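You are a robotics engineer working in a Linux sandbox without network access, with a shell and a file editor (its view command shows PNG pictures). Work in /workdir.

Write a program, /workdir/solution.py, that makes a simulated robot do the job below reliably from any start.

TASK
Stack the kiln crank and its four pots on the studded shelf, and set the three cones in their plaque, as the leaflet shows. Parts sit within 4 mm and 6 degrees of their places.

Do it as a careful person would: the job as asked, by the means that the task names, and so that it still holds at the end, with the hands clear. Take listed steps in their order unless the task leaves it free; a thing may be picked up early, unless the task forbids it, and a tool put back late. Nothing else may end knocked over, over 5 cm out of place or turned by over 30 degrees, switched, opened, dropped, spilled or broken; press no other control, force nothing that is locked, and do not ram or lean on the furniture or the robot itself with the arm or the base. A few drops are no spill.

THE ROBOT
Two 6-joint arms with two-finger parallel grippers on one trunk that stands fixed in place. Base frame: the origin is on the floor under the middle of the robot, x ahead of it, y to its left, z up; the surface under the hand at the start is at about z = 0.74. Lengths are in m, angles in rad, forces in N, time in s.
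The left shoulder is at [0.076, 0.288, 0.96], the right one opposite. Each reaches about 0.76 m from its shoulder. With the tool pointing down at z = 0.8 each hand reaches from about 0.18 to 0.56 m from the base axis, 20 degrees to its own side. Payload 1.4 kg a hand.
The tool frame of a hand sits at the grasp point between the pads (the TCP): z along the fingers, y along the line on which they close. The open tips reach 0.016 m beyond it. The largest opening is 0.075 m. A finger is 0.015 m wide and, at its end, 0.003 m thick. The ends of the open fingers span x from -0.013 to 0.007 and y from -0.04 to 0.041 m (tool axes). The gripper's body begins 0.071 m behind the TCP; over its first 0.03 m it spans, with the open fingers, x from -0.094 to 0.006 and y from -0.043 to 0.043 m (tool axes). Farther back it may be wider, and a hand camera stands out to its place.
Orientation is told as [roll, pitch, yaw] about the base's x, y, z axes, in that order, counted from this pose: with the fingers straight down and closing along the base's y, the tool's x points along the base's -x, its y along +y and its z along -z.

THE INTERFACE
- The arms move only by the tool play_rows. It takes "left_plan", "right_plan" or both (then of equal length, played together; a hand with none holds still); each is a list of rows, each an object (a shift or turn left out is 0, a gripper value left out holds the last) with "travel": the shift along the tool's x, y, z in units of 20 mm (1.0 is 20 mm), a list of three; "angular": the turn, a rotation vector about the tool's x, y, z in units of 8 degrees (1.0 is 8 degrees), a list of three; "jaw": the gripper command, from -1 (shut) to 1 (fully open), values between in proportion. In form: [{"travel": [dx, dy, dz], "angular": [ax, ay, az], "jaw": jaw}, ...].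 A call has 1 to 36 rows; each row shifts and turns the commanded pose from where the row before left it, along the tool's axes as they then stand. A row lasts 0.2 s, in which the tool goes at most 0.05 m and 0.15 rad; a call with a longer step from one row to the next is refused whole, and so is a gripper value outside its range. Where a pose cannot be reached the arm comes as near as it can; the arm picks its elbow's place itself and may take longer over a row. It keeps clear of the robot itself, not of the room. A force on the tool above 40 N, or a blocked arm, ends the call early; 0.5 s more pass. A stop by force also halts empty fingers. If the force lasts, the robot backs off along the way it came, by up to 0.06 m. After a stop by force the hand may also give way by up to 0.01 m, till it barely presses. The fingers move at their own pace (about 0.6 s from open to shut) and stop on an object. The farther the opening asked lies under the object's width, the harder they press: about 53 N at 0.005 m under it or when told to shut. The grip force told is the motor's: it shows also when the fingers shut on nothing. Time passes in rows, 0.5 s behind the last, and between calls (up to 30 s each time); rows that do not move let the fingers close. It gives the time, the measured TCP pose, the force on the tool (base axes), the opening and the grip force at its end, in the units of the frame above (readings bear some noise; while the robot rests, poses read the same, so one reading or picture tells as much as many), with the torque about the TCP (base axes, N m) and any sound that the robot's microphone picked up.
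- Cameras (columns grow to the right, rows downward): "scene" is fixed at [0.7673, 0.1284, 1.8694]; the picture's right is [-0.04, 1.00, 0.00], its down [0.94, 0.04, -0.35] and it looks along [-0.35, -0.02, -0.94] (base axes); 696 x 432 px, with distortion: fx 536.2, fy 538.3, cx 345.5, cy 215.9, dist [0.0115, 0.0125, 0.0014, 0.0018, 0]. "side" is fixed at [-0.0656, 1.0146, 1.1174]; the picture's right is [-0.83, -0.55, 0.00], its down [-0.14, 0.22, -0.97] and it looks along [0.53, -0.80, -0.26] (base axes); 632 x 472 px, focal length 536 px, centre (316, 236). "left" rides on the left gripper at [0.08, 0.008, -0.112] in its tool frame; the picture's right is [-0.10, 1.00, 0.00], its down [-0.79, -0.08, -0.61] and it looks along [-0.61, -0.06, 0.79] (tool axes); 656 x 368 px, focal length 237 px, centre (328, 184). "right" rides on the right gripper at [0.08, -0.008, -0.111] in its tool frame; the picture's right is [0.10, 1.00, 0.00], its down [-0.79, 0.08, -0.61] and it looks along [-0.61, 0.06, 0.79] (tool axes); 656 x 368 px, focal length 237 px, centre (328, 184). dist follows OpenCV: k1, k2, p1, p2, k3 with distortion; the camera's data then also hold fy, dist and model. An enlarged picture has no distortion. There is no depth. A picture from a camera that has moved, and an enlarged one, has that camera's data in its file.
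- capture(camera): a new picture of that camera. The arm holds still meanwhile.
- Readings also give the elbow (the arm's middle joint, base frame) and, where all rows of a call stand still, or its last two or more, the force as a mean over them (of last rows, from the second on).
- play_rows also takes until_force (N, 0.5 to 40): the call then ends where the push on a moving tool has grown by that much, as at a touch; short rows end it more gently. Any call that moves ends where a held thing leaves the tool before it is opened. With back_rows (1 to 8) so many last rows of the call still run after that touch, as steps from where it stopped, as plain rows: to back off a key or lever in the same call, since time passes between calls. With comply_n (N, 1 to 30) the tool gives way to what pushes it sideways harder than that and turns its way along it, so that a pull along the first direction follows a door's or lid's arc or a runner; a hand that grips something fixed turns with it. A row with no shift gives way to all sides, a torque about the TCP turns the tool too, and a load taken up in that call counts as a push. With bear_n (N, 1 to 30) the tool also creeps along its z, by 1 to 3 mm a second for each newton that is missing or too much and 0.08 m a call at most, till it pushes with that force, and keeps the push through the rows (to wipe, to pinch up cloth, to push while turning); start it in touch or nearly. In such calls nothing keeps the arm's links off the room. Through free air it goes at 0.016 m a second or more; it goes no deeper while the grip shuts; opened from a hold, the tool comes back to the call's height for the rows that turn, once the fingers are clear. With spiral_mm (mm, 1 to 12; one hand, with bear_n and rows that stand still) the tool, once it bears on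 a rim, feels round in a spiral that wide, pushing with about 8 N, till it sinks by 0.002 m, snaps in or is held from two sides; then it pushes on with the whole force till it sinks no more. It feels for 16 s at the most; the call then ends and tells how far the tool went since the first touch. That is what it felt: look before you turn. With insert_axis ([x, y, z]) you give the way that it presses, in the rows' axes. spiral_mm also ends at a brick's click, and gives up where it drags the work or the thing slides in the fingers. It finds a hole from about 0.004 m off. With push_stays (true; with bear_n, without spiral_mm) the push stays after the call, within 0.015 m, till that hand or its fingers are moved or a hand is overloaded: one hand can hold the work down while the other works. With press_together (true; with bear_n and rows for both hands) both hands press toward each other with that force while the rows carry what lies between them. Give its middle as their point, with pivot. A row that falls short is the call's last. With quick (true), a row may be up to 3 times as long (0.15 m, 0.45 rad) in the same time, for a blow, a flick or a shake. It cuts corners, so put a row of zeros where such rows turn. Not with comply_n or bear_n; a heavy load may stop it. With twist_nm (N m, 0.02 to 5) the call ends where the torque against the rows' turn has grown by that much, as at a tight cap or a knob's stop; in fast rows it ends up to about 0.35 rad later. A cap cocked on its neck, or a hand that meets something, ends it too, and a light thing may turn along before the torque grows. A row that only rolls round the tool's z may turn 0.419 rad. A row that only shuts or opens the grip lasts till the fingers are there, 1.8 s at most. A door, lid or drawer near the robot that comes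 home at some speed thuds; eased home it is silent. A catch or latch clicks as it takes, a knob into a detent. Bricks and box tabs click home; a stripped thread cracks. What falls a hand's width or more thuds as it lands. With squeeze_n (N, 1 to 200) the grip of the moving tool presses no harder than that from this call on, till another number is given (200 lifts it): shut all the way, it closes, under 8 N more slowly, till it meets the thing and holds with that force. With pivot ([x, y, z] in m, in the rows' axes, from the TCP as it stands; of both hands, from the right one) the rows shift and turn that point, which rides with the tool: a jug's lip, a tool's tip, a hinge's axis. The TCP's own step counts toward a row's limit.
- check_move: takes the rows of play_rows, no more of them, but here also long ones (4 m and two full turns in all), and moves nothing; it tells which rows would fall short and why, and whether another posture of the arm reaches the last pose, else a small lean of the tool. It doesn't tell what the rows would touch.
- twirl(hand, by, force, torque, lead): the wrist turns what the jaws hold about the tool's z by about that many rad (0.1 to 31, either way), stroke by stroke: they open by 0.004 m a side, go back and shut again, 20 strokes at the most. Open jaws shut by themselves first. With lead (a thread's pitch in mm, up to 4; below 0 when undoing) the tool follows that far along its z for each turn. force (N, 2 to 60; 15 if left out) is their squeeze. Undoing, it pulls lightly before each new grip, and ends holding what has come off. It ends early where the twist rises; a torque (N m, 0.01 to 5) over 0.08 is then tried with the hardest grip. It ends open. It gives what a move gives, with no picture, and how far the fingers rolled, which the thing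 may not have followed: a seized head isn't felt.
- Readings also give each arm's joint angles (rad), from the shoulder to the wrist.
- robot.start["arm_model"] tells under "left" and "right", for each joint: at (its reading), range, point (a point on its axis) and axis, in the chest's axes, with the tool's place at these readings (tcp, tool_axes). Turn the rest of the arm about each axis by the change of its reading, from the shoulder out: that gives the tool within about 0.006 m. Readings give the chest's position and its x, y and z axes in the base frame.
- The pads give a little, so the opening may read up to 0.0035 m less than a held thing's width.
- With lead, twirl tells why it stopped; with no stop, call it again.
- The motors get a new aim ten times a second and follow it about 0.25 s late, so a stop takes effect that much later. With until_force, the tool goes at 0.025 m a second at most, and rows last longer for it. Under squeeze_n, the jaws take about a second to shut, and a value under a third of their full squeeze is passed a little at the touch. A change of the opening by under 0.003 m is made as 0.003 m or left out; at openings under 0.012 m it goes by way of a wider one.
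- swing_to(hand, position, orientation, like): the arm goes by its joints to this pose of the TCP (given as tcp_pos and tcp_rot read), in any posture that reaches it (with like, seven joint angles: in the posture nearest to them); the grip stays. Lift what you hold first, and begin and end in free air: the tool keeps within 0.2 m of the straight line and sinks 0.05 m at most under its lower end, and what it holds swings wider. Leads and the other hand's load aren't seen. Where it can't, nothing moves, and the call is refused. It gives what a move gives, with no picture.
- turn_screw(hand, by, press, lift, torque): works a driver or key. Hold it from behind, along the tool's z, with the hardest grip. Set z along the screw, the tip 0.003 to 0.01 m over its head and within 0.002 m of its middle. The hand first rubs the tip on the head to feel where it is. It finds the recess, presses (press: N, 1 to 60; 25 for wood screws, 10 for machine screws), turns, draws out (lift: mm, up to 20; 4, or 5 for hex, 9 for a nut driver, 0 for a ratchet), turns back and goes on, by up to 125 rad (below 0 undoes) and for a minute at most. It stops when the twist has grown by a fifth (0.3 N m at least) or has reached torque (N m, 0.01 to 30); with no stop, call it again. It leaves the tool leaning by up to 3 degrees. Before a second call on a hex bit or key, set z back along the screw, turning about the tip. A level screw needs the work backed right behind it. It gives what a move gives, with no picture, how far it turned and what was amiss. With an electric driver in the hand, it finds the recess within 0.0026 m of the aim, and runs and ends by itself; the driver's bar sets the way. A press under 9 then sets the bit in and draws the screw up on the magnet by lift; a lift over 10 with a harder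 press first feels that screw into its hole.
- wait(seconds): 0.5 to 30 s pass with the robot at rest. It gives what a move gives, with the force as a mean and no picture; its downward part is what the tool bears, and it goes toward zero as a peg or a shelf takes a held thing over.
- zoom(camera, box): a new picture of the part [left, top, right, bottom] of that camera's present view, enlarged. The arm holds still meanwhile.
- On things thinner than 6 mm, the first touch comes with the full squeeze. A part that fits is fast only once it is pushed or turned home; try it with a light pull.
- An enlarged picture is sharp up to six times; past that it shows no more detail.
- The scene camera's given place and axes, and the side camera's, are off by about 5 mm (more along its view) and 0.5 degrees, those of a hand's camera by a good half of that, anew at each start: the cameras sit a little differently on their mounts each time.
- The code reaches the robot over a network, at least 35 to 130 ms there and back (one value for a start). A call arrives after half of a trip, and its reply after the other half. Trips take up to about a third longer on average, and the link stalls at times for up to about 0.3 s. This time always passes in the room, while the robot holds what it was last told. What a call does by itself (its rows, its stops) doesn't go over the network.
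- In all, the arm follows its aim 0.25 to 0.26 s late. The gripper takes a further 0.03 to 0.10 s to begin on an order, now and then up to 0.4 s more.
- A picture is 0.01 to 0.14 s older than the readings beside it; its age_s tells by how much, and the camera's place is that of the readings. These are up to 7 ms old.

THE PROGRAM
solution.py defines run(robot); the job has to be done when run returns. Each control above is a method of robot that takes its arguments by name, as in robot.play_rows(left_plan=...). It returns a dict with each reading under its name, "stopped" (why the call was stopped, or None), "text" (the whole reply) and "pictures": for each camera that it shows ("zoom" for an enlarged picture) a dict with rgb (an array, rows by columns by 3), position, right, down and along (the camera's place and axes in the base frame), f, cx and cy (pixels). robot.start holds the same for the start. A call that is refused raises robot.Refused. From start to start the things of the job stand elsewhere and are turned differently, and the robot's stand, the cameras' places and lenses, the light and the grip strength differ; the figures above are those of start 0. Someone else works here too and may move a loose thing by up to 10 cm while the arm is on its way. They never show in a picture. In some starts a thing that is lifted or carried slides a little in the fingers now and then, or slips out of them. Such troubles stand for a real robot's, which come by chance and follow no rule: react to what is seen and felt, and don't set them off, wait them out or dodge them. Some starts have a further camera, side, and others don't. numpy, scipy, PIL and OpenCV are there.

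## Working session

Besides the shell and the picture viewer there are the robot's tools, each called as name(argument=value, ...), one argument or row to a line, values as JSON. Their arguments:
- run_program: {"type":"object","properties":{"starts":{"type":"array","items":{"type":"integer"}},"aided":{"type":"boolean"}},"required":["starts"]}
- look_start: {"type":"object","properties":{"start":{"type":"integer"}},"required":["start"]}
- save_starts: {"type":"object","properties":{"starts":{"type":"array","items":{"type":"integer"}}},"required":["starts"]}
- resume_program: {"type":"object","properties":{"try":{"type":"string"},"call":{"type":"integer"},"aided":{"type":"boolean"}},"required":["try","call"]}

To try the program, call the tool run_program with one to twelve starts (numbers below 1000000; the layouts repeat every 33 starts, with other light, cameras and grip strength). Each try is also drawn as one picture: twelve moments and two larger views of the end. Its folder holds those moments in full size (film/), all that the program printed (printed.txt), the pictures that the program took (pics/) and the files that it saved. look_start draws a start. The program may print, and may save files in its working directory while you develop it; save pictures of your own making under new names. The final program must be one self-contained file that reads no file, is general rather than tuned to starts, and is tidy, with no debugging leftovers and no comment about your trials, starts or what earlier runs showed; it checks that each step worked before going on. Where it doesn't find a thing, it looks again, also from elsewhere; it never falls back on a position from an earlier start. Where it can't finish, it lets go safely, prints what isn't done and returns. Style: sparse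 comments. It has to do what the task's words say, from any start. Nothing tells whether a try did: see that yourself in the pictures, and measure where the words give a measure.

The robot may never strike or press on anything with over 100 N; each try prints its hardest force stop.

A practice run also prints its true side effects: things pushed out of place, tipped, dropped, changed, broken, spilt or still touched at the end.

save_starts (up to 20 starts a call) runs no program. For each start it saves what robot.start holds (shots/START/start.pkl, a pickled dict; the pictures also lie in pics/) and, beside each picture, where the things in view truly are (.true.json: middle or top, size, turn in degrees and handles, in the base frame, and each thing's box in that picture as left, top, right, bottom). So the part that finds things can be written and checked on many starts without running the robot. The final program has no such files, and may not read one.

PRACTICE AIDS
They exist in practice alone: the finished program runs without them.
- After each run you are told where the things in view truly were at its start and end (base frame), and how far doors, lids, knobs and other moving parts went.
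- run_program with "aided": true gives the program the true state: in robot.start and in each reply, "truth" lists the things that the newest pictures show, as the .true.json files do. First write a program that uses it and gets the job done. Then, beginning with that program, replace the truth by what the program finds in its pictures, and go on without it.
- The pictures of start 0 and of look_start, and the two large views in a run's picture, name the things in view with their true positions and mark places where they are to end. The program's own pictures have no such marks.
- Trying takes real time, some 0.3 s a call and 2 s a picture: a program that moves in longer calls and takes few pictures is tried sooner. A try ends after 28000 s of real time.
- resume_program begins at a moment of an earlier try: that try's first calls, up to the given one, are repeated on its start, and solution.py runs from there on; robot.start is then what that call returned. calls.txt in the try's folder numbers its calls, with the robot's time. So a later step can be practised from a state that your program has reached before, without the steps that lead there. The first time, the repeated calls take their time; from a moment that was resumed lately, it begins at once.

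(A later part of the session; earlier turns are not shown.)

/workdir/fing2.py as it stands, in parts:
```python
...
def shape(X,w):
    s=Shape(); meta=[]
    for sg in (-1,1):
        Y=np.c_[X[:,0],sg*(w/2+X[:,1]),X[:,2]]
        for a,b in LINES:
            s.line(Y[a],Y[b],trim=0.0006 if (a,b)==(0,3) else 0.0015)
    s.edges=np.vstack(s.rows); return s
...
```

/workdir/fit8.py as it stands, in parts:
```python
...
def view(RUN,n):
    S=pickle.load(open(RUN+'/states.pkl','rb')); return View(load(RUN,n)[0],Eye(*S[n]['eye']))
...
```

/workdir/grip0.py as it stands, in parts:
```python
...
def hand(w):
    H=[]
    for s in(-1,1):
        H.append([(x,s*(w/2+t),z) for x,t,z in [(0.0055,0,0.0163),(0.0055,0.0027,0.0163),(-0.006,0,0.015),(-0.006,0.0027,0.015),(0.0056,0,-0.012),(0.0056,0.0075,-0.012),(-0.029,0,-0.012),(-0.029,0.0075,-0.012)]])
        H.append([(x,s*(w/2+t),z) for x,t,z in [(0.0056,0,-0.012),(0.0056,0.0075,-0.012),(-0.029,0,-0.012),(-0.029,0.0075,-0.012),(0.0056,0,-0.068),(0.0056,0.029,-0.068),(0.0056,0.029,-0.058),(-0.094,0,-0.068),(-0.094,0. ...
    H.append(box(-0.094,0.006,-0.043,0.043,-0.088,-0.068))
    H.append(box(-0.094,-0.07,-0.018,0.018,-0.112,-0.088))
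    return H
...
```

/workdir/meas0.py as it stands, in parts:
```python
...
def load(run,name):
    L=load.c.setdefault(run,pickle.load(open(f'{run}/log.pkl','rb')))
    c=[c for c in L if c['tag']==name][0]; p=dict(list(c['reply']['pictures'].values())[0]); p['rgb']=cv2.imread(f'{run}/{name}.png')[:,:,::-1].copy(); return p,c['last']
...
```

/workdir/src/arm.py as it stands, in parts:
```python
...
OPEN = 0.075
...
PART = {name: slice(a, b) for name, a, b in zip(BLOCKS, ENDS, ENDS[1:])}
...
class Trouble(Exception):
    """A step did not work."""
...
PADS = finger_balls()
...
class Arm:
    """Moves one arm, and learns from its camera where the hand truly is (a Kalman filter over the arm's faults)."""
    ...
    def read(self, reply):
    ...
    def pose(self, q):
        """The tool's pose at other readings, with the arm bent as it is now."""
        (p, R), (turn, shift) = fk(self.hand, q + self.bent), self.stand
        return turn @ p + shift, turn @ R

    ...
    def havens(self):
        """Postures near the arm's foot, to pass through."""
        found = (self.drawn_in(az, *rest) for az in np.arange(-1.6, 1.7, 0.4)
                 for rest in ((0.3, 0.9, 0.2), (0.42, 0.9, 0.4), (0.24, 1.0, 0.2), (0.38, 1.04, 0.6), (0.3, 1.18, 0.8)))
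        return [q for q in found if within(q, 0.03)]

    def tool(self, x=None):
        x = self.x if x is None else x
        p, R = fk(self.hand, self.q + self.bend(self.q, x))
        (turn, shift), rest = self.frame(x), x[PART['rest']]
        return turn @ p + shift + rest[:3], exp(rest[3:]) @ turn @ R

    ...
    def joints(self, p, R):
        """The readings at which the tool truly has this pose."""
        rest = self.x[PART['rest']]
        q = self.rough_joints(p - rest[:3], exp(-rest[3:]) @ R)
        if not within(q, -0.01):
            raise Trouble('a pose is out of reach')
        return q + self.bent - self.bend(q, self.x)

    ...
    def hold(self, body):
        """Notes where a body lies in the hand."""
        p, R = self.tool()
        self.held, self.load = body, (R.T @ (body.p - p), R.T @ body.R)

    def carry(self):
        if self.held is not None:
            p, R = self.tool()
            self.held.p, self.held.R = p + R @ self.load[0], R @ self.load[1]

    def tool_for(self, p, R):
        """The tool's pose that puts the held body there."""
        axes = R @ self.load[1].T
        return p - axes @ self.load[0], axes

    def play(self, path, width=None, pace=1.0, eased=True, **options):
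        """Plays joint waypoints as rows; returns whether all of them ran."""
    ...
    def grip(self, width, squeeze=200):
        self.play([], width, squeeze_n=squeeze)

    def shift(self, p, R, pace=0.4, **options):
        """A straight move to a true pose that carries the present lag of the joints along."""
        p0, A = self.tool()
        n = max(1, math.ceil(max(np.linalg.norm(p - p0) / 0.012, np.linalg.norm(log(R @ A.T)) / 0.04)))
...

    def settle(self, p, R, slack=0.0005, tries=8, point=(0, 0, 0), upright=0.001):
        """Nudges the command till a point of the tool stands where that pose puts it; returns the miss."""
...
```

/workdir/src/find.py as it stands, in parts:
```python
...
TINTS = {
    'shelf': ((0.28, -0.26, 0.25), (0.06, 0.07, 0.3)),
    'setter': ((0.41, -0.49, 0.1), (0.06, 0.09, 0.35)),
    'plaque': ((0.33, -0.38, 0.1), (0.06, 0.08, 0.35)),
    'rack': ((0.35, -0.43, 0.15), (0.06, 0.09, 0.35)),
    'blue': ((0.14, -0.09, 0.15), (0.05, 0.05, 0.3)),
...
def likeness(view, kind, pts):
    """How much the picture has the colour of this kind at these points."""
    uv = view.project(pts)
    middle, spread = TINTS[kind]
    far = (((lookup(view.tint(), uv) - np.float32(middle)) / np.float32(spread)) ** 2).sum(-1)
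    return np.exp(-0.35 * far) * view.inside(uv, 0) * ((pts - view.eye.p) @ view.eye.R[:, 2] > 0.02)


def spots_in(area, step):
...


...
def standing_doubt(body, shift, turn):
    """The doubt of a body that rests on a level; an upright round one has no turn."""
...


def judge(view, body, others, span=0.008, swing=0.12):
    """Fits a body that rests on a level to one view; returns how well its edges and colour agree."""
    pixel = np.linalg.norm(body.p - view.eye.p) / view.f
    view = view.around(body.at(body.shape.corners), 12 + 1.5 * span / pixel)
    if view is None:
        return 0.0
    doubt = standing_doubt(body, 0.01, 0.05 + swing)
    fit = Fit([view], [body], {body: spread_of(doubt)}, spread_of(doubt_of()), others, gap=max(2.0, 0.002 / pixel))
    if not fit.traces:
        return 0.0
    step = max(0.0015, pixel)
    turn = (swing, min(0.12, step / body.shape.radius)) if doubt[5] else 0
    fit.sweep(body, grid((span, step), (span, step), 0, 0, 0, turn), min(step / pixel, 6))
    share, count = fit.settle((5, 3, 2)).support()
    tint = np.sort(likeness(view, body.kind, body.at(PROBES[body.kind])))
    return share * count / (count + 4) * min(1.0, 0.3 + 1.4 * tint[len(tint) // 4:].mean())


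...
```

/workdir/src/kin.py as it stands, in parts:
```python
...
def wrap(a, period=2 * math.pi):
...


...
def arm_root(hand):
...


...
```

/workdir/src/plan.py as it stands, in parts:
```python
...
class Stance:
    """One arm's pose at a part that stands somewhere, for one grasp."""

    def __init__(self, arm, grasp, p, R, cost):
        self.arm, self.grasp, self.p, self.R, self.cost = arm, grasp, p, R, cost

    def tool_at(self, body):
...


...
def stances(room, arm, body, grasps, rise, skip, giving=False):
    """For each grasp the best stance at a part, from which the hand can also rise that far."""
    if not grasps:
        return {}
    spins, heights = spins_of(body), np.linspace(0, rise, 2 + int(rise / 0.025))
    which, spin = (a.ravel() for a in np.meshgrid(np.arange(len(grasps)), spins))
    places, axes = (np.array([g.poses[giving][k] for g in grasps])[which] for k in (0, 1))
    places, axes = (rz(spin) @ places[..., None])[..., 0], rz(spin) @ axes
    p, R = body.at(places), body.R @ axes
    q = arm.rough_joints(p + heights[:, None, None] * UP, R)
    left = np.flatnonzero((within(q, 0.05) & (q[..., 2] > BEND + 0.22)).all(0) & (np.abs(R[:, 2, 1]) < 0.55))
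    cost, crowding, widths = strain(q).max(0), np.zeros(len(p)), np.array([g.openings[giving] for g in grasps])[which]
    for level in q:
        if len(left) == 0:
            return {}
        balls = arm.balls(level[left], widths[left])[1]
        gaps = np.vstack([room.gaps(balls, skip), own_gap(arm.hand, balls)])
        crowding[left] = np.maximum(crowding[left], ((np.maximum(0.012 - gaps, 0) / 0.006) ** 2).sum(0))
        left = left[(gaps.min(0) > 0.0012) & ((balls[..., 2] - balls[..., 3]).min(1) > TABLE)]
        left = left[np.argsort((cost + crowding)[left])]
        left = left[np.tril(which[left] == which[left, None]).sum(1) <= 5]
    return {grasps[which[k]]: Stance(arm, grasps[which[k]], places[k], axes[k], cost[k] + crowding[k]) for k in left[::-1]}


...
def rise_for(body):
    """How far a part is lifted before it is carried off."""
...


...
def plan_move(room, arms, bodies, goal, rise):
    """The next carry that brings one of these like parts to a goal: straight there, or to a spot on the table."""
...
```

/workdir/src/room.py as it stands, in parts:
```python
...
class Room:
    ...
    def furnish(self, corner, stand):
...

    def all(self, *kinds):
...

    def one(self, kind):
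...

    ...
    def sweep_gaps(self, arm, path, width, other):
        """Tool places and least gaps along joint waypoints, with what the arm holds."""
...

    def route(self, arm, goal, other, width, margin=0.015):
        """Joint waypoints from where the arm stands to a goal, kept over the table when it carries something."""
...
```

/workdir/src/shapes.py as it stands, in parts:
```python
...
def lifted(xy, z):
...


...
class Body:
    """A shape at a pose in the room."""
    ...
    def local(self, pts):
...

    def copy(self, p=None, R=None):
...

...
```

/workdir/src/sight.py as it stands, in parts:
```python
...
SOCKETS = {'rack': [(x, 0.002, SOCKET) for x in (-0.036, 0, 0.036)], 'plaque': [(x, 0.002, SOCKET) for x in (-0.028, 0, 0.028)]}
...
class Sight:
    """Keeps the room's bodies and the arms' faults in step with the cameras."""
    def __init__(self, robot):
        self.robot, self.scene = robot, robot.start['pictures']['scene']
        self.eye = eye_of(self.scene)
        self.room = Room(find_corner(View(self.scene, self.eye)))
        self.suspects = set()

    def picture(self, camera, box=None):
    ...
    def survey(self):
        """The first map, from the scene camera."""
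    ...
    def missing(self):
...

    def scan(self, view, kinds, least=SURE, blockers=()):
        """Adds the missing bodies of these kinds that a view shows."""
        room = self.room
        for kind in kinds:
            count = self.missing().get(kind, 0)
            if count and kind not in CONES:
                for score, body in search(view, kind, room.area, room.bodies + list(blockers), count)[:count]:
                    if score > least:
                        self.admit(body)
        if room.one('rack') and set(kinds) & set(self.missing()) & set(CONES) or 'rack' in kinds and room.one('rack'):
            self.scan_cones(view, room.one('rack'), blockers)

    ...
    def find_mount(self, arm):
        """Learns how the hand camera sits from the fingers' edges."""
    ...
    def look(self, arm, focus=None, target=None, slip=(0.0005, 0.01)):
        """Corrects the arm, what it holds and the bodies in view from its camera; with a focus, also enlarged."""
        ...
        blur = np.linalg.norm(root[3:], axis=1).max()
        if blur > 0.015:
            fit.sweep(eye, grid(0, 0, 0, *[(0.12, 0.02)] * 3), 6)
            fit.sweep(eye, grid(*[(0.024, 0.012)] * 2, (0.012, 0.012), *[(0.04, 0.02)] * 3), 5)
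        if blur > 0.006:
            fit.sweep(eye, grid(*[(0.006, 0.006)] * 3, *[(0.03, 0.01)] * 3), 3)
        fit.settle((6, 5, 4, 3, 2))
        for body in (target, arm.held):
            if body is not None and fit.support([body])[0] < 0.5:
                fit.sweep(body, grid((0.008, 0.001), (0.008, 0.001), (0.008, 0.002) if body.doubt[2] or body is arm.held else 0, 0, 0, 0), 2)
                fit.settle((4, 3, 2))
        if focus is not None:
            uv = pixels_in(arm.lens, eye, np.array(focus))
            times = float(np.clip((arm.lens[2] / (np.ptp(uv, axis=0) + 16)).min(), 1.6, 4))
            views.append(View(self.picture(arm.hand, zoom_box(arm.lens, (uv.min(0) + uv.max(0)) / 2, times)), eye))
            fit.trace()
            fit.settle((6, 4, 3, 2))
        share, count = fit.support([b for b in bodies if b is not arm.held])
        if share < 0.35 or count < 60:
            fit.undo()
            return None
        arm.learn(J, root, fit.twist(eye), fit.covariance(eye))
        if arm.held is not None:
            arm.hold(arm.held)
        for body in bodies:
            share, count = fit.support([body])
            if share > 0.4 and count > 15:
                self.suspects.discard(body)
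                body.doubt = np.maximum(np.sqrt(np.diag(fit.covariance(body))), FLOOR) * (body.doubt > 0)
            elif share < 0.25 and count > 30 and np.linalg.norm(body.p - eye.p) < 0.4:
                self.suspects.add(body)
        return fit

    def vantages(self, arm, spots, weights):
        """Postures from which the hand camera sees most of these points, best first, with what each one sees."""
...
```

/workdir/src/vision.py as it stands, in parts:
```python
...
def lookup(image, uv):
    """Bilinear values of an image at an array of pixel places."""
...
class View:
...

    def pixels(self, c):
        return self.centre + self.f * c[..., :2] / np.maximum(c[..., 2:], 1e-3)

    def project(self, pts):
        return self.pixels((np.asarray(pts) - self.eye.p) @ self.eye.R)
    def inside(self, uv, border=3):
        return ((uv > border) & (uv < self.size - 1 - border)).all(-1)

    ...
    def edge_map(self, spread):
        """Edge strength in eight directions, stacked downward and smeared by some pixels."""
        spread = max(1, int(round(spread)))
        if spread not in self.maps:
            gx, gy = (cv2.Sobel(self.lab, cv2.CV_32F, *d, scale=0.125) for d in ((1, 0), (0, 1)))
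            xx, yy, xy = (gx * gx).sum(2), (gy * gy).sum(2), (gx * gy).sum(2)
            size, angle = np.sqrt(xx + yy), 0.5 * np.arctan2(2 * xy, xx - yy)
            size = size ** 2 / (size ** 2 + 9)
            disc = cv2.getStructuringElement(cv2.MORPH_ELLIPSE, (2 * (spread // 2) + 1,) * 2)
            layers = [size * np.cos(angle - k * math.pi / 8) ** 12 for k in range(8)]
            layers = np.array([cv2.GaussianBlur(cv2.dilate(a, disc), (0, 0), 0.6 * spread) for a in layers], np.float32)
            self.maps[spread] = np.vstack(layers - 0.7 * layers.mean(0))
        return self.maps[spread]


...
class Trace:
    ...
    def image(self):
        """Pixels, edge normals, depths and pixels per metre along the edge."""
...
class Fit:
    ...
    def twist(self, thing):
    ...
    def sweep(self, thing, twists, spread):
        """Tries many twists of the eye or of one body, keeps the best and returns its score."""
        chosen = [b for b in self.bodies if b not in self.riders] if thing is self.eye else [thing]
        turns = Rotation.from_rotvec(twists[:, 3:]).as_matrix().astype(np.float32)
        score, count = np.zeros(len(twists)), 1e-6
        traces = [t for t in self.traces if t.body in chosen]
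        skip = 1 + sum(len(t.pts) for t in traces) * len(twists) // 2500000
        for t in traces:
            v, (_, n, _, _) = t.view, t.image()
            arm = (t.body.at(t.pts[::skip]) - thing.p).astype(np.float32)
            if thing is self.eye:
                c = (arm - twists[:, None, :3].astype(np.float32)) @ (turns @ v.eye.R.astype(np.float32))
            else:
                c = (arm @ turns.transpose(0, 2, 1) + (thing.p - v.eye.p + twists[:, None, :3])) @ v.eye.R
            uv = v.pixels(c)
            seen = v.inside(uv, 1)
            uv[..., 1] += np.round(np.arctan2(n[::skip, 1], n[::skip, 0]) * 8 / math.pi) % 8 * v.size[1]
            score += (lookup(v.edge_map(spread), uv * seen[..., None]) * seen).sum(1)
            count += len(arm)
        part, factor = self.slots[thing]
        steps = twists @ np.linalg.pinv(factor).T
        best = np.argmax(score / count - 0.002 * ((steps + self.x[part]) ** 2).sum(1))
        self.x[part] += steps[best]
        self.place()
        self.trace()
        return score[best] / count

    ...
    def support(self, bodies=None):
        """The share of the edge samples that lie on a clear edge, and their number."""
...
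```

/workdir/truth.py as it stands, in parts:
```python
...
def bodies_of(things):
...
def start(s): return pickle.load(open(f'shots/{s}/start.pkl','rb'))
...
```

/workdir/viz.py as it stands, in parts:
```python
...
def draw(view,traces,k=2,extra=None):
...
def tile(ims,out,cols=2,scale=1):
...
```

```bash
cd /workdir; python - <<'E'
p='src/plan.py'; s=open(p).read()
s=s.replace('''    def __init__(self, arm, grasp, p, R, cost):
        self.arm, self.grasp, self.p, self.R, self.cost = arm, grasp, p, R, cost
''','''    def __init__(self, arm, grasp, spin, p, R, cost):
        self.arm, self.grasp, self.spin, self.p, self.R, self.cost = arm, grasp, spin, p, R, cost
''').replace("Stance(arm, grasps[which[k]], places[k], axes[k], cost[k] + crowding[k])\n","XX").replace("    return {grasps[which[k]]: Stance(arm, grasps[which[k]], places[k], axes[k], cost[k] + crowding[k]) for k in left[::-1]}","    return {grasps[which[k]]: Stance(arm, grasps[which[k]], spin[k], places[k], axes[k], cost[k] + crowding[k])\n            for k in left[::-1]}")
open(p,'w').write(s)
p='src/sight.py'; s=open(p).read()
s=s.replace("if share < 0.35 or count < 60:","if share < 0.5 or count < 60:").replace("if share > 0.4 and count > 15:","if share > 0.55 and count > 15:").replace("elif share < 0.25 and count > 30","elif share < 0.35 and count > 30").replace("fit.support([body])[0] < 0.5:","fit.support([body])[0] < 0.65:")
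open(p,'w').write(s)
E
cat > src/job.py <<'E'
from sight import *

GUIDES = {'tall': 0.0082, 'short': 0.0084, 'setter': 0.0204, **dict.fromkeys(CONES, 0.0103)}
LEVELS = (('blue', 'tall', 0.07), ('pink', 'short', 0.04), ('green', 'short', 0.04))
SHELF_TOP, PLAQUE_AT = 0.016, (0, -0.1025, 0.016)


def sits(body, goal, slack=0.003):
    """Whether a body stands in a place."""
    off = body.p - goal.p
    turn = wrap(body.yaw - goal.yaw, PERIODS[body.kind]) if body.kind in PERIODS else 0
    return math.hypot(*off[:2]) < slack and abs(off[2]) < 0.002 and body.lean < 0.08 and abs(turn) < 25 * slack


def toward(p, ideal, reach):
    """A point moved a little toward where it would ideally be."""
    off = (ideal - p) * [1, 1, 0]
    return np.r_[(p + off * min(1, reach / (np.linalg.norm(off) + 1e-9)))[:2], ideal[2]]


def leaflet(room, held=None):
    """The leaflet's places up to its first unfinished step, each with the part that fills it or None."""
    shelf, steps = room.one('shelf'), []

    def step(kind, places, R, slack=0.003):
        goals = [Body(kind, SHAPES[kind], p, R) for p in places]
        parts = [next((b for b in room.all(kind) if b is not held and sits(b, g, slack)), None) for g in goals]
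        steps.extend(zip(goals, parts))
        return all(parts) and parts

    studs = sorted(STUDS, key=lambda s: -shelf.at(s)[0])
    z, hub, pegs = SHELF_TOP, shelf.p, shelf.at(studs)
    for pot, pillar, height in LEVELS:
        if not step(pot, [toward((hub + shelf.p) / 2, shelf.at(z * UP), 0)], shelf.R):
            return steps
        pillars = step(pillar, [toward(p, shelf.at(s + z * UP), 0.0004) for p, s in zip(pegs, studs)], shelf.R)
        if not pillars:
            return steps
        z, pegs = z + height, np.array([b.at(height * UP) for b in pillars])
        turn = sum(np.cross(s, shelf.local(p))[2] for p, s in zip(pegs, studs)) / (3 * RING ** 2)
        setter = step('setter', [toward(pegs.mean(0), shelf.at(z * UP), 0)], shelf.R @ rz(turn))
        if not setter:
            return steps
        z, hub = z + PLATE, setter[0].p
    if step('yellow', [toward((hub + shelf.p) / 2, shelf.at(z * UP), 0)], shelf.R):
        for plaque in step('plaque', [shelf.at(PLAQUE_AT)], shelf.R, 0.0025) or ():
            for kind, at in zip(CONES, SOCKETS['plaque']):
                step(kind, [plaque.at(at)], plaque.R, 0.004)
    return steps


class Job:
    def __init__(self, robot):
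        self.sight = Sight(robot)
        self.room = self.sight.room
        self.arms = [Arm(robot, hand) for hand in SIDE]
        self.rests = {}

    def other(self, arm):
        return self.arms[arm is self.arms[0]]

    def drive(self, arm, path):
        if not arm.play(path):
            raise Trouble(f'the {arm.hand} arm was stopped: {arm.stopped}')

    def park(self, arm):
        """Takes an arm aside, out of the scene camera's way."""
        if arm not in self.rests:
            eye = self.sight.eye.p
            rays = lifted(spots_in(self.room.area, 0.03), TABLE) - eye
            rays /= np.linalg.norm(rays, axis=1)[:, None]

            def shade(q):
                balls = arm.balls(q[None], OPEN)[1][0, 2 * len(PADS) - 3:]
                off = balls[:, :3] - eye
                near = (off ** 2).sum(1) - (rays @ off.T) ** 2 < (balls[:, 3] + 0.015) ** 2
                return near.any(1).mean() + 0.015 * np.linalg.norm(q - arm.q) + 0.1 * arm.pose(q)[0][0]

            self.rests[arm] = sorted((q for q in arm.havens() if q[0] * SIDE[arm.hand] > 0.3), key=shade)
        for q in self.rests[arm]:
            if np.abs(q - arm.q).max() < 0.06:
                return
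            clear = self.room.sweep_gaps(arm, [q], arm.width, None)[1][0] > 0.019
            path = clear and self.room.route(arm, q, self.other(arm), arm.width)
            if path:
                return self.drive(arm, path)
        raise Trouble(f'the {arm.hand} arm has no way out')

    def go(self, arm, q, width=None):
        """Brings an arm to a posture, and its empty fingers to an opening."""
        self.park(self.other(arm))
        if width is not None and width < arm.width - 0.002:
            arm.grip(width)
        path = self.room.route(arm, q, self.other(arm), arm.width)
        if path is None:
            raise Trouble(f'the {arm.hand} arm has no free way')
        self.drive(arm, path)
        if width is not None and width > arm.width + 0.002:
            arm.grip(width)

    def peer(self, arm, spots, weights):
        """Looks at points from a good place; returns the fit and how well each point was seen."""
        for q, seen in self.sight.vantages(arm, spots, weights)[:6]:
            self.park(self.other(arm))
            path = self.room.route(arm, q, self.other(arm), arm.width)
            if path:
                self.drive(arm, path)
                return self.sight.look(arm), seen
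        return None, np.zeros(len(spots))

    def begin(self):
        """Maps the table and lets each arm find itself in that map."""
        sight, room = self.sight, self.room
        for arm in self.arms[::-1]:
            self.park(arm)
        sight.survey()
        spots = lifted(spots_in(room.area, 0.03), TABLE + 0.02)
        unseen = np.ones(len(spots))
        for arm in self.arms:
            if not sight.find_mount(arm):
                print('fingers not found', arm.hand)
            good = 0
            for _ in range(7):
                known = np.exp(-(cdist(spots, [b.p for b in room.bodies] + [[9, 9, 9]]) / 0.06) ** 2).sum(1)
                fit, seen = self.peer(arm, spots, unseen * (0.3 + np.minimum(known, 2)))
                unseen *= 1 - (0.8 if fit else 0.4) * seen
                if fit:
                    sight.scan(fit.views[0], list(sight.missing()), blockers=fit.riders)
                    good += 1
                if good == 3:
                    break
            else:
                raise Trouble(f'the {arm.hand} camera shows nothing known')
        room.furnish(room.corner, np.mean([arm.x[PART['base']][:3] for arm in self.arms], 0))

    def review(self):
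        """Looks for what is missing, and for what is not where it was."""
        sight, room = self.sight, self.room
        spots = lifted(spots_in(room.area, 0.025), TABLE + 0.02)
        unseen = np.ones(len(spots))
        for _ in range(10):
            if not sight.suspects and not sight.missing():
                return
            suspects = list(sight.suspects)
            hints = [b.p + 0.02 * UP for b in suspects]
            pts = np.vstack([spots] + hints)
            weights = np.r_[unseen * (0.05 + np.exp(-(cdist(spots, hints + sight.lost + [[9, 9, 9]]) / 0.12) ** 2).sum(1)), [40] * len(hints)]
            arm = max(self.arms, key=lambda a: weights @ np.exp(-(cdist(pts, [arm_root(a.hand)])[:, 0] / 0.4) ** 2))
            fit, seen = self.peer(arm, pts, weights)
            unseen *= 1 - 0.8 * seen[:len(spots)]
            if fit:
                for body in suspects:
                    if body in sight.suspects and fit.support([body])[1] > 15:
                        sight.lose(body)
                sight.scan(fit.views[0], list(sight.missing()), blockers=fit.riders)

    def check(self, arm, focus, target=None, **options):
        """A close look that has to agree with the map."""
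        fit = self.sight.look(arm, focus, target, **options) or self.sight.look(arm, focus, target, **options)
        if fit is None:
            raise Trouble(f'the {arm.hand} camera does not show what was expected')
        for body in self.sight.suspects:
            if body is not arm.held and np.linalg.norm(body.p - arm.tool()[0]) < 0.1 + body.shape.radius:
                raise Trouble(f'the {body.kind} is not where it was')
        return fit

    def move(self, arm, p, R, **options):
        if not arm.shift(p, R, **options):
            raise Trouble(f'the {arm.hand} arm was stopped: {arm.stopped}')

    def pick(self, move):
        take, body = move.take, move.body
        arm, grasp, up, planned = take.arm, take.grasp, rise_for(body) * UP, body.p.copy()
        p, R = take.tool_at(body)
        self.go(arm, arm.joints(p + up, R), grasp.openings[0])
        body.doubt = standing_doubt(body, 0.002, 0.03)
        self.check(arm, body.at(body.shape.corners), body)
        if np.linalg.norm(body.p - planned) > 0.005:
            raise Trouble(f'the {body.kind} has shifted')
        p, R = take.tool_at(body)
        arm.settle(p + 0.8 * up, R, 0.0015, upright=0.004)
        self.move(arm, p + 0.004 * UP, R)
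        self.check(arm, body.at(body.shape.corners), body)
        p, R = take.tool_at(body)
        arm.settle(p, R, 0.0008)
        arm.grip(0, grasp.squeeze)
        if abs(arm.width - grasp.width + 0.001) > 0.004:
            found = arm.width
            arm.grip(grasp.openings[0])
            self.move(arm, p + up, R)
            raise Trouble(f'the fingers closed to {found:.3f} m on the {body.kind}')
        arm.hold(body)
        arm.centre(rz(take.spin) @ grasp.point, rz(take.spin) @ grasp.poses[1][1][:, 1])
        self.move(arm, arm.tool()[0] + up, R)
        self.check(arm, body.at(body.shape.corners), slip=(0.0007, 0.03))

    def place(self, move, seat):
        arm, body, grasp = move.give.arm, move.body, move.give.grasp
        guide = GUIDES.get(body.kind, 0.0) * (seat().p[2] > TABLE + 0.001)
        turn = rz(move.give.spin - move.take.spin)

        def over(height):
            goal = seat()
            return arm.tool_for(goal.p + height * UP, goal.R @ turn)

        def focus():
            return np.vstack([b.at(body.shape.corners) for b in (body, seat())])

        self.go(arm, arm.joints(*over(move.rise)))
        self.check(arm, focus(), slip=(0.001, 0.03))
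        for attempt in range(4):
            self.move(arm, *over(guide + 0.008))
            for _ in range(3):
                arm.settle(*over(guide + 0.004), 0.0005, point=arm.load[0], upright=0.0015)
                self.check(arm, focus())
                if np.linalg.norm((body.p - seat().p)[:2]) < 0.001:
                    break
            self.move(arm, *over(-0.002), pace=0.15)
            if body.p[2] - seat().p[2] > 0.001:
                self.move(arm, *over(-0.003), pace=0.15)
            if body.p[2] - seat().p[2] < 0.002:
                break
        else:
            raise Trouble(f'the {body.kind} does not go home')
        goal = seat()
        arm.grip(grasp.openings[1])
        arm.held = None
        body.p[2], body.R = goal.p[2], rz(body.yaw)
        body.doubt = standing_doubt(body, 0.0015, 0.02)
        p, R = arm.tool()
        self.move(arm, p + move.rise * UP, R)
        self.check(arm, body.at(body.shape.corners), body)

    def advance(self):
        """Makes one move toward the leaflet's next open place; returns False when there is none."""
        steps = leaflet(self.room)
        index = next((k for k, (_, part) in enumerate(steps) if part is None), None)
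        if index is None:
            return False
        goal, seated = steps[index][0], [part for _, part in steps]
        bodies = [b for b in self.room.all(goal.kind) if b not in seated]
        if not bodies:
            raise Trouble(f'no {goal.kind} was found')
        move = plan_move(self.room, self.arms, bodies, goal, 0.032)
        if move is None:
            raise Trouble(f'no arm can bring the {goal.kind} to its place')
        move.rise = 0.032
        self.pick(move)

        def seat():
            if move.goal is not goal:
                return move.goal
            now = leaflet(self.room, move.body)
            if len(now) <= index:
                raise Trouble('the stack has come apart')
            return now[index][0]

        self.place(move, seat)
        return True


def run(robot):
    job = Job(robot)
    job.begin()
    for _ in range(30):
        job.review()
        if not job.advance():
            break
    for arm in job.arms:
        job.park(arm)
E
python - <<'E'
p='/workdir/src/arm.py'; s=open(p).read()
s=s.replace('''    def carry(self):''','''    def centre(self, point, across):
        """The pads square the held body: one of its points comes between them, one of its axes across them."""
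        at, axes = self.load
        middle = (at + axes @ point) * [1, 0, 1]
        axes = exp(np.cross(axes @ across, [0, 1, 0])) @ axes
        self.load = (middle - axes @ point, axes)

    def carry(self):''')
open(p,'w').write(s)
p='/workdir/src/sight.py'; s=open(p).read()
s=s.replace("        self.suspects = set()\n","        self.suspects, self.lost = set(), []\n")
s=s.replace('''    def scan(self, view''','''    def lose(self, body):
        self.room.bodies.remove(body)
        self.suspects.discard(body)
        self.lost.append(body.p)

    def scan(self, view''')
open(p,'w').write(s)
E
cat > dev.py <<'E'
# dev harness: logs calls (for replay) and traces the job's steps
import sys,pickle,time,traceback,os; sys.path.insert(0,'/workdir/src'); sys.path.insert(0,'/workdir')
import job as J, sight as S, arm as A, find as F_, vision as V
from job import *
from truth import bodies_of
np.set_printoptions(precision=1,suppress=True,linewidth=200)
OUT=None; ROBOT=None; VIZ=None
def say(*a): print('[%d]'%ROBOT.n,*a,file=OUT,flush=True)
class Tap:
    def __init__(s,robot):
        s.r=robot; s.start=robot.start; s.Refused=robot.Refused; s.n=0; s.f=open('log.pkl','wb'); s.dump('start',{},robot.start); s.truth=robot.start.get('truth'); s.last=robot.start
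    def dump(s,n,kw,r):
        r=dict(r); r['pictures']={c:{**p,'rgb':cv2.imencode('.png',np.ascontiguousarray(p['rgb']),[cv2.IMWRITE_PNG_COMPRESSION,1])[1]} for c,p in r.get('pictures',{}).items()}
        pickle.dump((n,kw,r),s.f); s.f.flush()
    def __getattr__(s,n):
        def call(**kw):
            s.n+=1; r=getattr(s.r,n)(**kw); s.dump(n,kw,r); s.note(n,r); return r
        return call
    def note(s,n,r):
        s.truth=r.get('truth') or s.truth
        if 'time' in r:
            odd=[k+':'+str(r[k]) for k in r if k not in s.start and k not in('truth',) and 'allow a turn' not in k and 'mean force' not in k]
            if odd or r['stopped']: say('REPLY',r['stopped'],odd)
def read_log(path):
    with open(path,'rb') as f:
        while True:
            try: n,kw,r=pickle.load(f)
            except EOFError: return
            for p in r['pictures'].values(): p['rgb']=cv2.imdecode(p['rgb'],cv2.IMREAD_UNCHANGED)
            yield n,kw,r
class End(BaseException): pass
class Replay(Tap):
    Refused=RuntimeError
    def __init__(s,path,stop=10**9): s.it=read_log(path); s.start=next(s.it)[2]; s.n=0; s.truth=s.start.get('truth'); s.stop=stop
    def __getattr__(s,n):
        def call(**kw):
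            s.n+=1; x=next(s.it,None)
            if x is None or x[0]!=n or s.n>s.stop: say('END of replay',n,x and x[0]); raise End()
            s.note(n,x[2]); return x[2]
        return call
def wrap_method(cls,name,after=None,before=None):
    f=getattr(cls,name)
    def g(self,*a,**k):
        if before: before(self,*a,**k)
        t=time.time(); r=f(self,*a,**k)
        if after: after(self,r,time.time()-t,*a,**k)
        return r
    setattr(cls,name,g)
mm=lambda v:np.asarray(v)*1000
def on_look(s,fit,t,arm,focus=None,target=None,**k):
    if fit is None: return say('  look FAILED',arm.hand)
    m=''
    for b in (target,arm.held):
        if b is not None: m+=' %s %s %.2f/%d'%(b.kind,mm(fit.twist(b)),*fit.support([b]))
    say('  look',arm.hand[0],mm(fit.twist(fit.eye)),'%.2f/%d'%fit.support(),m,'SUSPECT '+str([(b.kind,'%.2f/%d'%fit.support([b])) for b in s.suspects]) if s.suspects else '','%.0fs'%t)
    if VIZ and VIZ[0]<=ROBOT.n<=VIZ[1]:
        from viz import draw,tile
        tile([draw(v,fit.traces,1.5) for v in fit.views],'/workdir/tmp/v%d.png'%ROBOT.n,2)
def versus(room):
    T=bodies_of([t for t in ROBOT.truth or []]); P=[]
    for t in T:
        c=[b for b in room.all(t.kind) if np.linalg.norm((b.p-t.p)[:2])<0.03]
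        if c: P.append((t,min(c,key=lambda b:np.linalg.norm((b.p-t.p)[:2]))))
    if len(P)<3: return ''
    a=np.array([t.p[:2] for t,b in P]); b=np.array([b.p[:2] for t,b in P]); a0=a-a.mean(0); b0=b-b.mean(0)
    th=math.atan2((b0[:,0]*a0[:,1]-b0[:,1]*a0[:,0]).sum(),(a0*b0).sum()); r=b0@rz(th)[:2,:2].T-a0
    return 'vs truth %d/%d shift %s turn %.1f rms %.1f max %.1f'%(len(P),len(T),mm(b.mean(0)-a.mean(0)),math.degrees(th),1000*np.sqrt((r**2).sum(1).mean()),1000*np.linalg.norm(r,axis=1).max())
def on_pick(s,m):
    g=m.take.grasp; R=g.poses[1][1]
    say('PICK',m.body.kind,m.take.arm.hand,mm(m.body.p),'->',mm(m.goal.p),'tilt %d pt %s cost %.1f+%.1f'%(round(math.degrees(math.acos(-R[2,2]))),mm(g.point),m.take.cost,m.give.cost))
def install():
    wrap_method(Sight,'look',on_look)
    wrap_method(Sight,'survey',lambda s,r,t:say('survey %.0fs'%t,mm(s.room.corner),s.missing(),versus(s.room)))
    wrap_method(Sight,'lose',lambda s,r,t,b:say('LOST',b.kind,mm(b.p)))
    wrap_method(Sight,'admit',lambda s,r,t,b:hasattr(s,'surveyed') and say('FOUND',b.kind,mm(b.p),'lean %d'%math.degrees(b.lean)))
    wrap_method(Sight,'find_mount',lambda s,r,t,a:(setattr(s,'surveyed',1),say('mount',r,mm(a.x[PART['mount']]))))
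    wrap_method(Job,'begin',lambda s,r,t:say('begun %.0fs'%t,s.sight.missing(),versus(s.room)))
    wrap_method(Job,'pick',None,on_pick)
    wrap_method(Job,'place',lambda s,r,t,m,seat:say('PLACED',m.body.kind,mm(m.body.p-m.goal.p),'vs shelf',mm(s.room.one('shelf').local(m.body.p))))
    wrap_method(Arm,'settle',lambda s,r,t,*a,**k:say('  settle',mm(r),'in',ROBOT.n-s.n0),lambda s,*a,**k:setattr(s,'n0',ROBOT.n))
    wrap_method(Arm,'grip',lambda s,r,t,w,*a:w==0 and say('  grip',round(s.width*1000,1),s.squeeze),lambda s,w,*a:w>0 and s.held is not None and say('  release at',mm(s.held.p),'force',s.force))
    f=Trouble.__init__
    Trouble.__init__=lambda s,*a:(say('TROUBLE',*a),f(s,*a))[1]
def main(robot,body=None):
    global OUT,ROBOT
    OUT=open('out.txt','w'); ROBOT=Tap(robot); t=time.time()
    if not getattr(J,'installed',0): install(); J.installed=1
    try: (body or J.run)(ROBOT)
    except Exception: say(traceback.format_exc()); print(traceback.format_exc()[-300:])
    say('took %.0fs'%(time.time()-t))
if __name__=='__main__':
    import glob
    OUT=sys.stdout; VIZ=tuple(map(int,sys.argv[2:4])) or None; ROBOT=Replay(glob.glob('/workdir/runs/%s*/log.pkl'%sys.argv[1])[0],VIZ[1] if VIZ else 10**9); install()
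    try: J.run(ROBOT)
    except End: pass
E
cat > solution.py <<'E'
import sys; sys.path.insert(0,'/workdir')
import dev
def run(robot): dev.main(robot)
E
cat > offline1.py <<'E'
# smoke test of the survey with fake zooms cut from the start picture
import dev; from dev import *; from truth import start
class Fake:
    n=0; truth=None
    def __init__(s,k): s.start=start(k)
    def zoom(s,camera,box):
        p=dict(s.start['pictures'][camera]); H,W=p['rgb'].shape[:2]; k=W/(box[2]-box[0])
        p['rgb']=cv2.resize(p['rgb'][box[1]:box[3],box[0]:box[2]],(W,H),interpolation=cv2.INTER_CUBIC); p['f']*=k; p['cx']=(p['cx']-box[0])*k; p['cy']=(p['cy']-box[1])*k; s.n+=1
        return {'pictures':{'zoom':p}}
dev.OUT=sys.stdout; dev.ROBOT=r=Fake(int(sys.argv[1])); install(); j=Job(r); j.sight.survey()
spots=lifted(spots_in(j.room.area,0.03),TABLE+0.02); t=time.time()
for a in j.arms: v=j.sight.vantages(a,spots,np.ones(len(spots))); print(a.pose(v[0][0])[0]*1000,v[0][1].mean(),time.time()-t)
print(leaflet(j.room))
E
python offline1.py 0
```

```text
[6] survey 46s [ 286. -388.] {'green': 1, 'yellow': 1, 'short': 1, 'teal': 1} 
[380.5 -30.  880. ] 0.29505616692873854 0.21787571907043457
[380.5  30.  880. ] 0.2961504565398212 0.420612096786499
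[(<shapes.Body object at 0x7f0a3c149b00>, None)]
```

```bash
cd /workdir; OMP_NUM_THREADS=1 python -m cProfile -s tottime offline1.py 0 | head -22 | cut -c1-150
```

```text
[6] survey 50s [ 286. -388.] {'green': 1, 'yellow': 1, 'short': 1, 'teal': 1} 
[380.5 -30.  880. ] 0.29505616692873854 0.19846820831298828
[380.5  30.  880. ] 0.2961504565398212 0.41507434844970703
[(<shapes.Body object at 0x7fd117cfe890>, None)]
         1685243 function calls (1668984 primitive calls) in 53.052 seconds

   Ordered by: internal time

   ncalls  tottime  percall  cumtime  percall filename:lineno(function)
      108   15.657    0.145   38.848    0.360 vision.py:211(sweep)
     3052    8.500    0.003    8.500    0.003 vision.py:44(pixels)
    58641    6.483    0.000    6.483    0.000 {method 'reduce' of 'numpy.ufunc' objects}
      108    4.808    0.045    6.175    0.057 vision.py:77(edge_map)
     4242    2.131    0.001    2.169    0.001 shape_base.py:220(vstack)
     1736    2.109    0.001    2.109    0.001 {remap}
      864    1.933    0.002    5.556    0.006 vision.py:50(inside)
      386    1.016    0.003    4.744    0.012 find.py:41(likeness)
     8594    0.919    0.000    0.919    0.000 {method 'astype' of 'numpy.ndarray' objects}
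     1840    0.766    0.000    1.749    0.001 vision.py:47(project)
     9441    0.652    0.000    1.347    0.000 shapes.py:43(hides)
       12    0.494    0.041    5.499    0.458 find.py:71(proposals)
      520    0.491    0.001    2.360    0.005 vision.py:130(match)
```

```bash
cd /workdir; python - <<'E'
p='src/vision.py'; s=open(p).read()
old=s[s.index("        turns = Rotation.from_rotvec(twists"):s.index("        part, factor = self.slots[thing]")]
new='''        turns, score, count = Rotation.from_rotvec(twists[:, 3:]).as_matrix(), np.zeros(len(twists)), 1e-6
        traces = [t for t in self.traces if t.body in chosen]
        skip = 1 + sum(len(t.pts) for t in traces) * len(twists) // 3000000
        if thing is self.eye:
            M = (turns @ self.eye.R).swapaxes(1, 2)
            M = np.dstack([M, -M @ twists[:, :3, None]])
        else:
            M = np.dstack([self.eye.R.T @ turns, (thing.p - self.eye.p + twists[:, :3]) @ self.eye.R])
        for t in traces:
            v, n, pts = t.view, t.image()[1][::skip], t.body.at(t.pts[::skip]) - thing.p
            pts = np.c_[pts, np.ones(len(pts))].T.astype(np.float32)
            x, y, z = (M[:, k].astype(np.float32) @ pts for k in range(3))
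            z = v.f / np.maximum(z, 1e-3)
            x, y = x * z + float(v.centre[0]), y * z + float(v.centre[1])
            x[(y < 1) | (y > int(v.size[1]) - 2)] = -9
            y += (np.round(np.arctan2(n[:, 1], n[:, 0]) * 8 / math.pi) % 8 * v.size[1]).astype(np.float32)
            score += cv2.remap(v.edge_map(spread), x, y, cv2.INTER_LINEAR).sum(1)
            count += len(n)
'''
s=s.replace(old,new)
s=s.replace("""            size, angle = np.sqrt(xx + yy), 0.5 * np.arctan2(2 * xy, xx - yy)
            size = size ** 2 / (size ** 2 + 9)
""","""            size, norm = (xx + yy) / (xx + yy + 9), np.hypot(2 * xy, xx - yy) + 1e-6
            cos, sin = (xx - yy) / norm / 2, xy / norm
""").replace("layers = [size * np.cos(angle - k * math.pi / 8) ** 12 for k in range(8)]","layers = [np.square(0.5 + cos * math.cos(a) + sin * math.sin(a)) for a in np.arange(8) * math.pi / 4]").replace("cv2.dilate(a, disc)","cv2.dilate(size * a * a * a, disc)")
s=s.replace("xx, yy, xy = (gx * gx).sum(2), (gy * gy).sum(2), (gx * gy).sum(2)","xx, yy, xy = (np.einsum('ijk,ijk->ij', a, b) for a, b in ((gx, gx), (gy, gy), (gx, gy)))")
s=s.replace("""    def pixels(self, c):
        return self.centre + self.f * c[..., :2] / np.maximum(c[..., 2:], 1e-3)
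""","""    def pixels(self, c):
        scale = self.f / np.maximum(c[..., 2], 1e-3)
        return np.stack([self.centre[k] + scale * c[..., k] for k in (0, 1)], -1)
""").replace("return ((uv > border) & (uv < self.size - 1 - border)).all(-1)","u, v, (right, bottom) = uv[..., 0], uv[..., 1], self.size - 1 - border\n        return (u > border) & (v > border) & (u < right) & (v < bottom)")
open(p,'w').write(s)
p='src/find.py'; s=open(p).read()
s=s.replace("""    uv = view.project(pts)
    middle, spread = TINTS[kind]
    far = (((lookup(view.tint(), uv) - np.float32(middle)) / np.float32(spread)) ** 2).sum(-1)
    return np.exp(-0.35 * far) * view.inside(uv, 0) * ((pts - view.eye.p) @ view.eye.R[:, 2] > 0.02)
""","""    uv = view.project(pts)
    tint = lookup(view.tint(), uv)
    far = sum(((tint[..., k] - middle) / spread) ** 2 for k, (middle, spread) in enumerate(zip(*TINTS[kind])))
    return np.exp(-0.35 * far) * view.inside(uv, 0)
""").replace("gap=max(2.0, 0.002 / pixel))","gap=max(2.0, 0.002 / pixel, 0.04 * body.shape.radius / pixel))")
open(p,'w').write(s)
E
OMP_NUM_THREADS=1 python -m cProfile -s tottime offline1.py 0 | head -20 | cut -c1-150
```

```text
[6] survey 13s [ 286. -388.] {'green': 1, 'yellow': 1, 'short': 1, 'teal': 1} 
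[380.5 -30.  880. ] 0.29505616692873854 0.28705549240112305
[380.5  30.  880. ] 0.2961504565398212 0.6638031005859375
[(<shapes.Body object at 0x7fb2e0872890>, None)]
         1715548 function calls (1699253 primitive calls) in 15.113 seconds

   Ordered by: internal time

   ncalls  tottime  percall  cumtime  percall filename:lineno(function)
      108    2.114    0.020    5.542    0.051 vision.py:213(sweep)
     1736    1.563    0.001    1.563    0.001 {remap}
    56989    1.127    0.000    1.127    0.000 {method 'reduce' of 'numpy.ufunc' objects}
     1840    0.615    0.000    1.168    0.001 vision.py:48(project)
      432    0.550    0.001    0.599    0.001 vision.py:227(<genexpr>)
     9441    0.524    0.000    1.096    0.000 shapes.py:43(hides)
      108    0.519    0.005    1.354    0.013 vision.py:79(edge_map)
       12    0.461    0.038    3.033    0.253 find.py:71(proposals)
     2944    0.338    0.000    0.621    0.000 vision.py:44(pixels)
    22481    0.337    0.000    0.795    0.000 _linalg.py:2623(norm)
     8464    0.321    0.000    0.416    0.000 _index_tricks_impl.py:344(__getitem__)
```

run_program(
  starts=[0],
  aided=true,
)

```text
start 0: the program ran to its end; ended at 158 s after 78 calls; force stops 0; side effects: crank pillar is still touched; picture: runs/009_start0/film.png
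truly, at the start (base frame, m): studded kiln shelf middle [0.537, 0.138, 0.752], turned -92.0 degrees; blue sake cup middle [0.566, -0.202, 0.768], turned -83.0 degrees; tall crank pillar middle [0.627, -0.199, 0.785], turned 36.0 degrees; tall crank pillar middle [0.376, -0.079, 0.785], turned 167.0 degrees; tall crank pillar middle [0.359, -0.138, 0.785], turned -26.0 degrees; three-armed setter middle [0.394, 0.339, 0.746], turned -93.0 degrees; pink ramekin middle [0.534, -0.054, 0.755], turned -32.0 degrees; short crank pillar middle [0.306, 0.093, 0.77], turned 108.0 degrees; short crank pillar middle [0.636, -0.016, 0.77], turned 157.0 degrees; short crank pillar middle [0.468, -0.28, 0.77], turned -80.0 degrees; three-armed setter middle [0.564, 0.336, 0.746], turned -90.0 degrees; green ramekin middle [0.358, -0.235, 0.755], turned -145.0 degrees; short crank pillar middle [0.476, -0.144, 0.77], turned -18.0 degrees; short crank pillar middle [0.386, 0.114, 0.77], turned -47.0 degrees; short crank pillar middle [0.605, -0.118, 0.77], turned -39.0 degrees; three-armed setter middle [0.518, 0.539, 0.746], turned 27.0 degrees
truly, at the end (base frame, m): studded kiln shelf middle [0.537, 0.138, 0.752], turned -92.0 degrees; blue sake cup middle [0.561, 0.139, 0.784], turned -56.0 degrees; tall crank pillar middle [0.627, -0.199, 0.785], turned 36.0 degrees; tall crank pillar middle [0.371, -0.075, 0.814], turned 167.0 degrees; tall crank pillar middle [0.359, -0.138, 0.785], turned -26.0 degrees; three-armed setter middle [0.394, 0.339, 0.746], turned -93.0 degrees; pink ramekin middle [0.534, -0.054, 0.755], turned -32.0 degrees; short crank pillar middle [0.306, 0.093, 0.77], turned 108.0 degrees; short crank pillar middle [0.636, -0.016, 0.77], turned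 157.0 degrees; short crank pillar middle [0.468, -0.28, 0.77], turned -80.0 degrees; three-armed setter middle [0.564, 0.336, 0.746], turned -90.0 degrees; green ramekin middle [0.358, -0.235, 0.755], turned -145.0 degrees; short crank pillar middle [0.476, -0.144, 0.77], turned -18.0 degrees; short crank pillar middle [0.386, 0.114, 0.77], turned -47.0 degrees; short crank pillar middle [0.605, -0.118, 0.77], turned -39.0 degrees; three-armed setter middle [0.518, 0.539, 0.746], turned 27.0 degrees
 File "/workdir/src/job.py", line 199, in place
    guide = GUIDES.get(body.kind, 0.0) * (seat().p[2] > TABLE + 0.001)
                                          ~~~~^^
  File "/workdir/src/job.py", line 255, in seat
    raise Trouble('the stack has come apart')
arm.Trouble: the stack has come apart
```

```bash
cd /workdir; cat runs/009_start0/out.txt | cut -c1-220
```

```text
[9] survey 17s [ 282. -386.] {} vs truth 16/16 shift [3.9 3.9] turn 0.1 rms 0.5 max 0.9
[10] mount True [-4.7  3.8  1.9 -3.7 -4.2  1.3]
[13]   look l [  2.5   4.7  -2.   19.1 -33.5 -20.9] 0.94/1904   2s
[15]   look l [ 0.6 -2.1  1.1 -1.3 -0.5  2. ] 0.95/1462   1s
[17]   look l [ 0.5  1.  -1.9 -5.  -0.9 -0.2] 0.94/1099   1s
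[18] mount True [-0.7 -2.7 -2.4 -4.8 -2.6  2.3]
[22]   look r [ -0.4   7.2   2.7  -3.8  25.2 -66.3] 0.90/1140   2s
[24]   look r [-2.1 -0.8  1.4 -1.9 -1.9  0.1] 0.92/1221   2s
[26]   look r [-0.   1.1 -0.  -0.1  0.5  1.4] 0.90/877   1s
[26] begun 74s {} vs truth 16/16 shift [3.9 3.9] turn 0.1 rms 0.5 max 0.7
[26] PICK blue right [ 569.6 -198.3  740. ] -> [563.1 140.6 756. ] tilt 54 pt [ 0.  0. 38.] cost 0.0+0.0
[29]   look r [ 1.2  1.6 -1.4  3.1  0.1  0.3] 0.75/1697  blue [-0.2  0.5  0.   0.   0.   0. ] 0.64/776  2s
[30]   settle [0.  0.7 1.3] in 1
[33]   look r [ 0.8 -0.1  0.1  1.2 -0.3 -2. ] 0.72/1143  blue [-0. -0.  0.  0.  0.  0.] 0.62/493 SUSPECT [('short', '0.28/62')] 2s
[37]   settle [-0.1 -0.6  0.8] in 4
[38]   grip 52.6 26.4
[41]   look r [-0.1  0.1 -0.8 -1.4  1.1  1. ] 0.79/1289  blue [ 0.2 -0.1  1.1  0.3 -0.3 -0.4] 0.74/367 SUSPECT [('short', '0.28/35')] 2s
[44]   look r [-0.3 -0.9 -2.1 -1.3  1.3  0.4] 0.87/1839  blue [ 0.3  0.2  0.5  7.3 -7.9 -0.3] 0.81/292 SUSPECT [('short', '0.00/0')] 2s
[46]   settle [-0.  -0.4 -0.5] in 1
[48]   look r [ 0.3  0.7  0.3  1.8 -1.7  0.2] 0.80/1734  blue [-0.   0.1  0.1  1.9 -1.2  0. ] 0.77/352 SUSPECT [('short', '0.00/0')] 3s
[52]   settle [0.4 0.1 0.5] in 4
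[54]   look r [-0.1  0.4 -0.1  0.2 -0.9 -0.1] 0.81/1709  blue [ 0.  -0.1 -0.1  1.3 -1.7 -0.1] 0.77/356 SUSPECT [('short', '0.00/0')] 2s
[56]   release at [564.7 143.  756.5] force [-2.2 -1.2  0.7]
[60]   look r [ 0.2  0.2  0.6  1.3 -1.8 -0.1] 0.80/2078  blue [-1.7 -1.2  0.   0.   0.   0. ] 0.66/786 SUSPECT [('short', '0.00/0')] 2s
[60] PLACED blue [1.3 2.2 0. ] vs shelf [-1.8  1.3 16. ]
[62]   look r [-0.5  0.3  0.   0.8  1.8  0.8] 0.88/794   1s
[62] PICK tall left [379.8 -74.8 740. ] -> [635.  137.5 756. ] tilt 41 pt [ 0.  0. 56.] cost 0.1+0.0
[69]   look l [ 0.4  0.1 -0.3  0.2 -0.8  1.5] 0.90/2349  tall [-0.2  0.4  0.   0.   0.   0. ] 0.88/488  2s
[70]   settle [ 0.2 -0.5  0.6] in 1
[73]   look l [ 0.1 -0.1 -0.4  0.6 -1.   0.4] 0.87/2354  tall [ 0. -0.  0.  0.  0.  0.] 0.89/432  3s
[74]   settle [ 0.4 -0.2 -0.1] in 1
[75]   grip 24.1 26.4
[78]   look l [-0.3 -0.5 -0.3 -0.3  0.9 -1.5] 0.87/2324  tall [  0.9  -0.7   0.2  -6.9 -10.5  -0. ] 0.83/369  3s
[78] TROUBLE the stack has come apart
[78] Traceback (most recent call last):
  File "/workdir/dev.py", line 88, in main
    try: (body or J.run)(ROBOT)
         ~~~~~~~~~~~~~~~^^^^^^^
  File "/workdir/src/job.py", line 267, in run
    if not job.advance():
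           ~~~~~~~~~~~^^
  File "/workdir/src/job.py", line 258, in advance
    self.place(move, seat)
    ~~~~~~~~~~^^^^^^^^^^^^
  File "/workdir/dev.py", line 45, in g
    t=time.time(); r=f(self,*a,**k)
                     ~^^^^^^^^^^^^^
  File "/workdir/src/job.py", line 199, in place
    guide = GUIDES.get(body.kind, 0.0) * (seat().p[2] > TABLE + 0.001)
                                          ~~~~^^
  File "/workdir/src/job.py", line 255, in seat
    raise Trouble('the stack has come apart')
arm.Trouble: the stack has come apart

[78] took 148s
```

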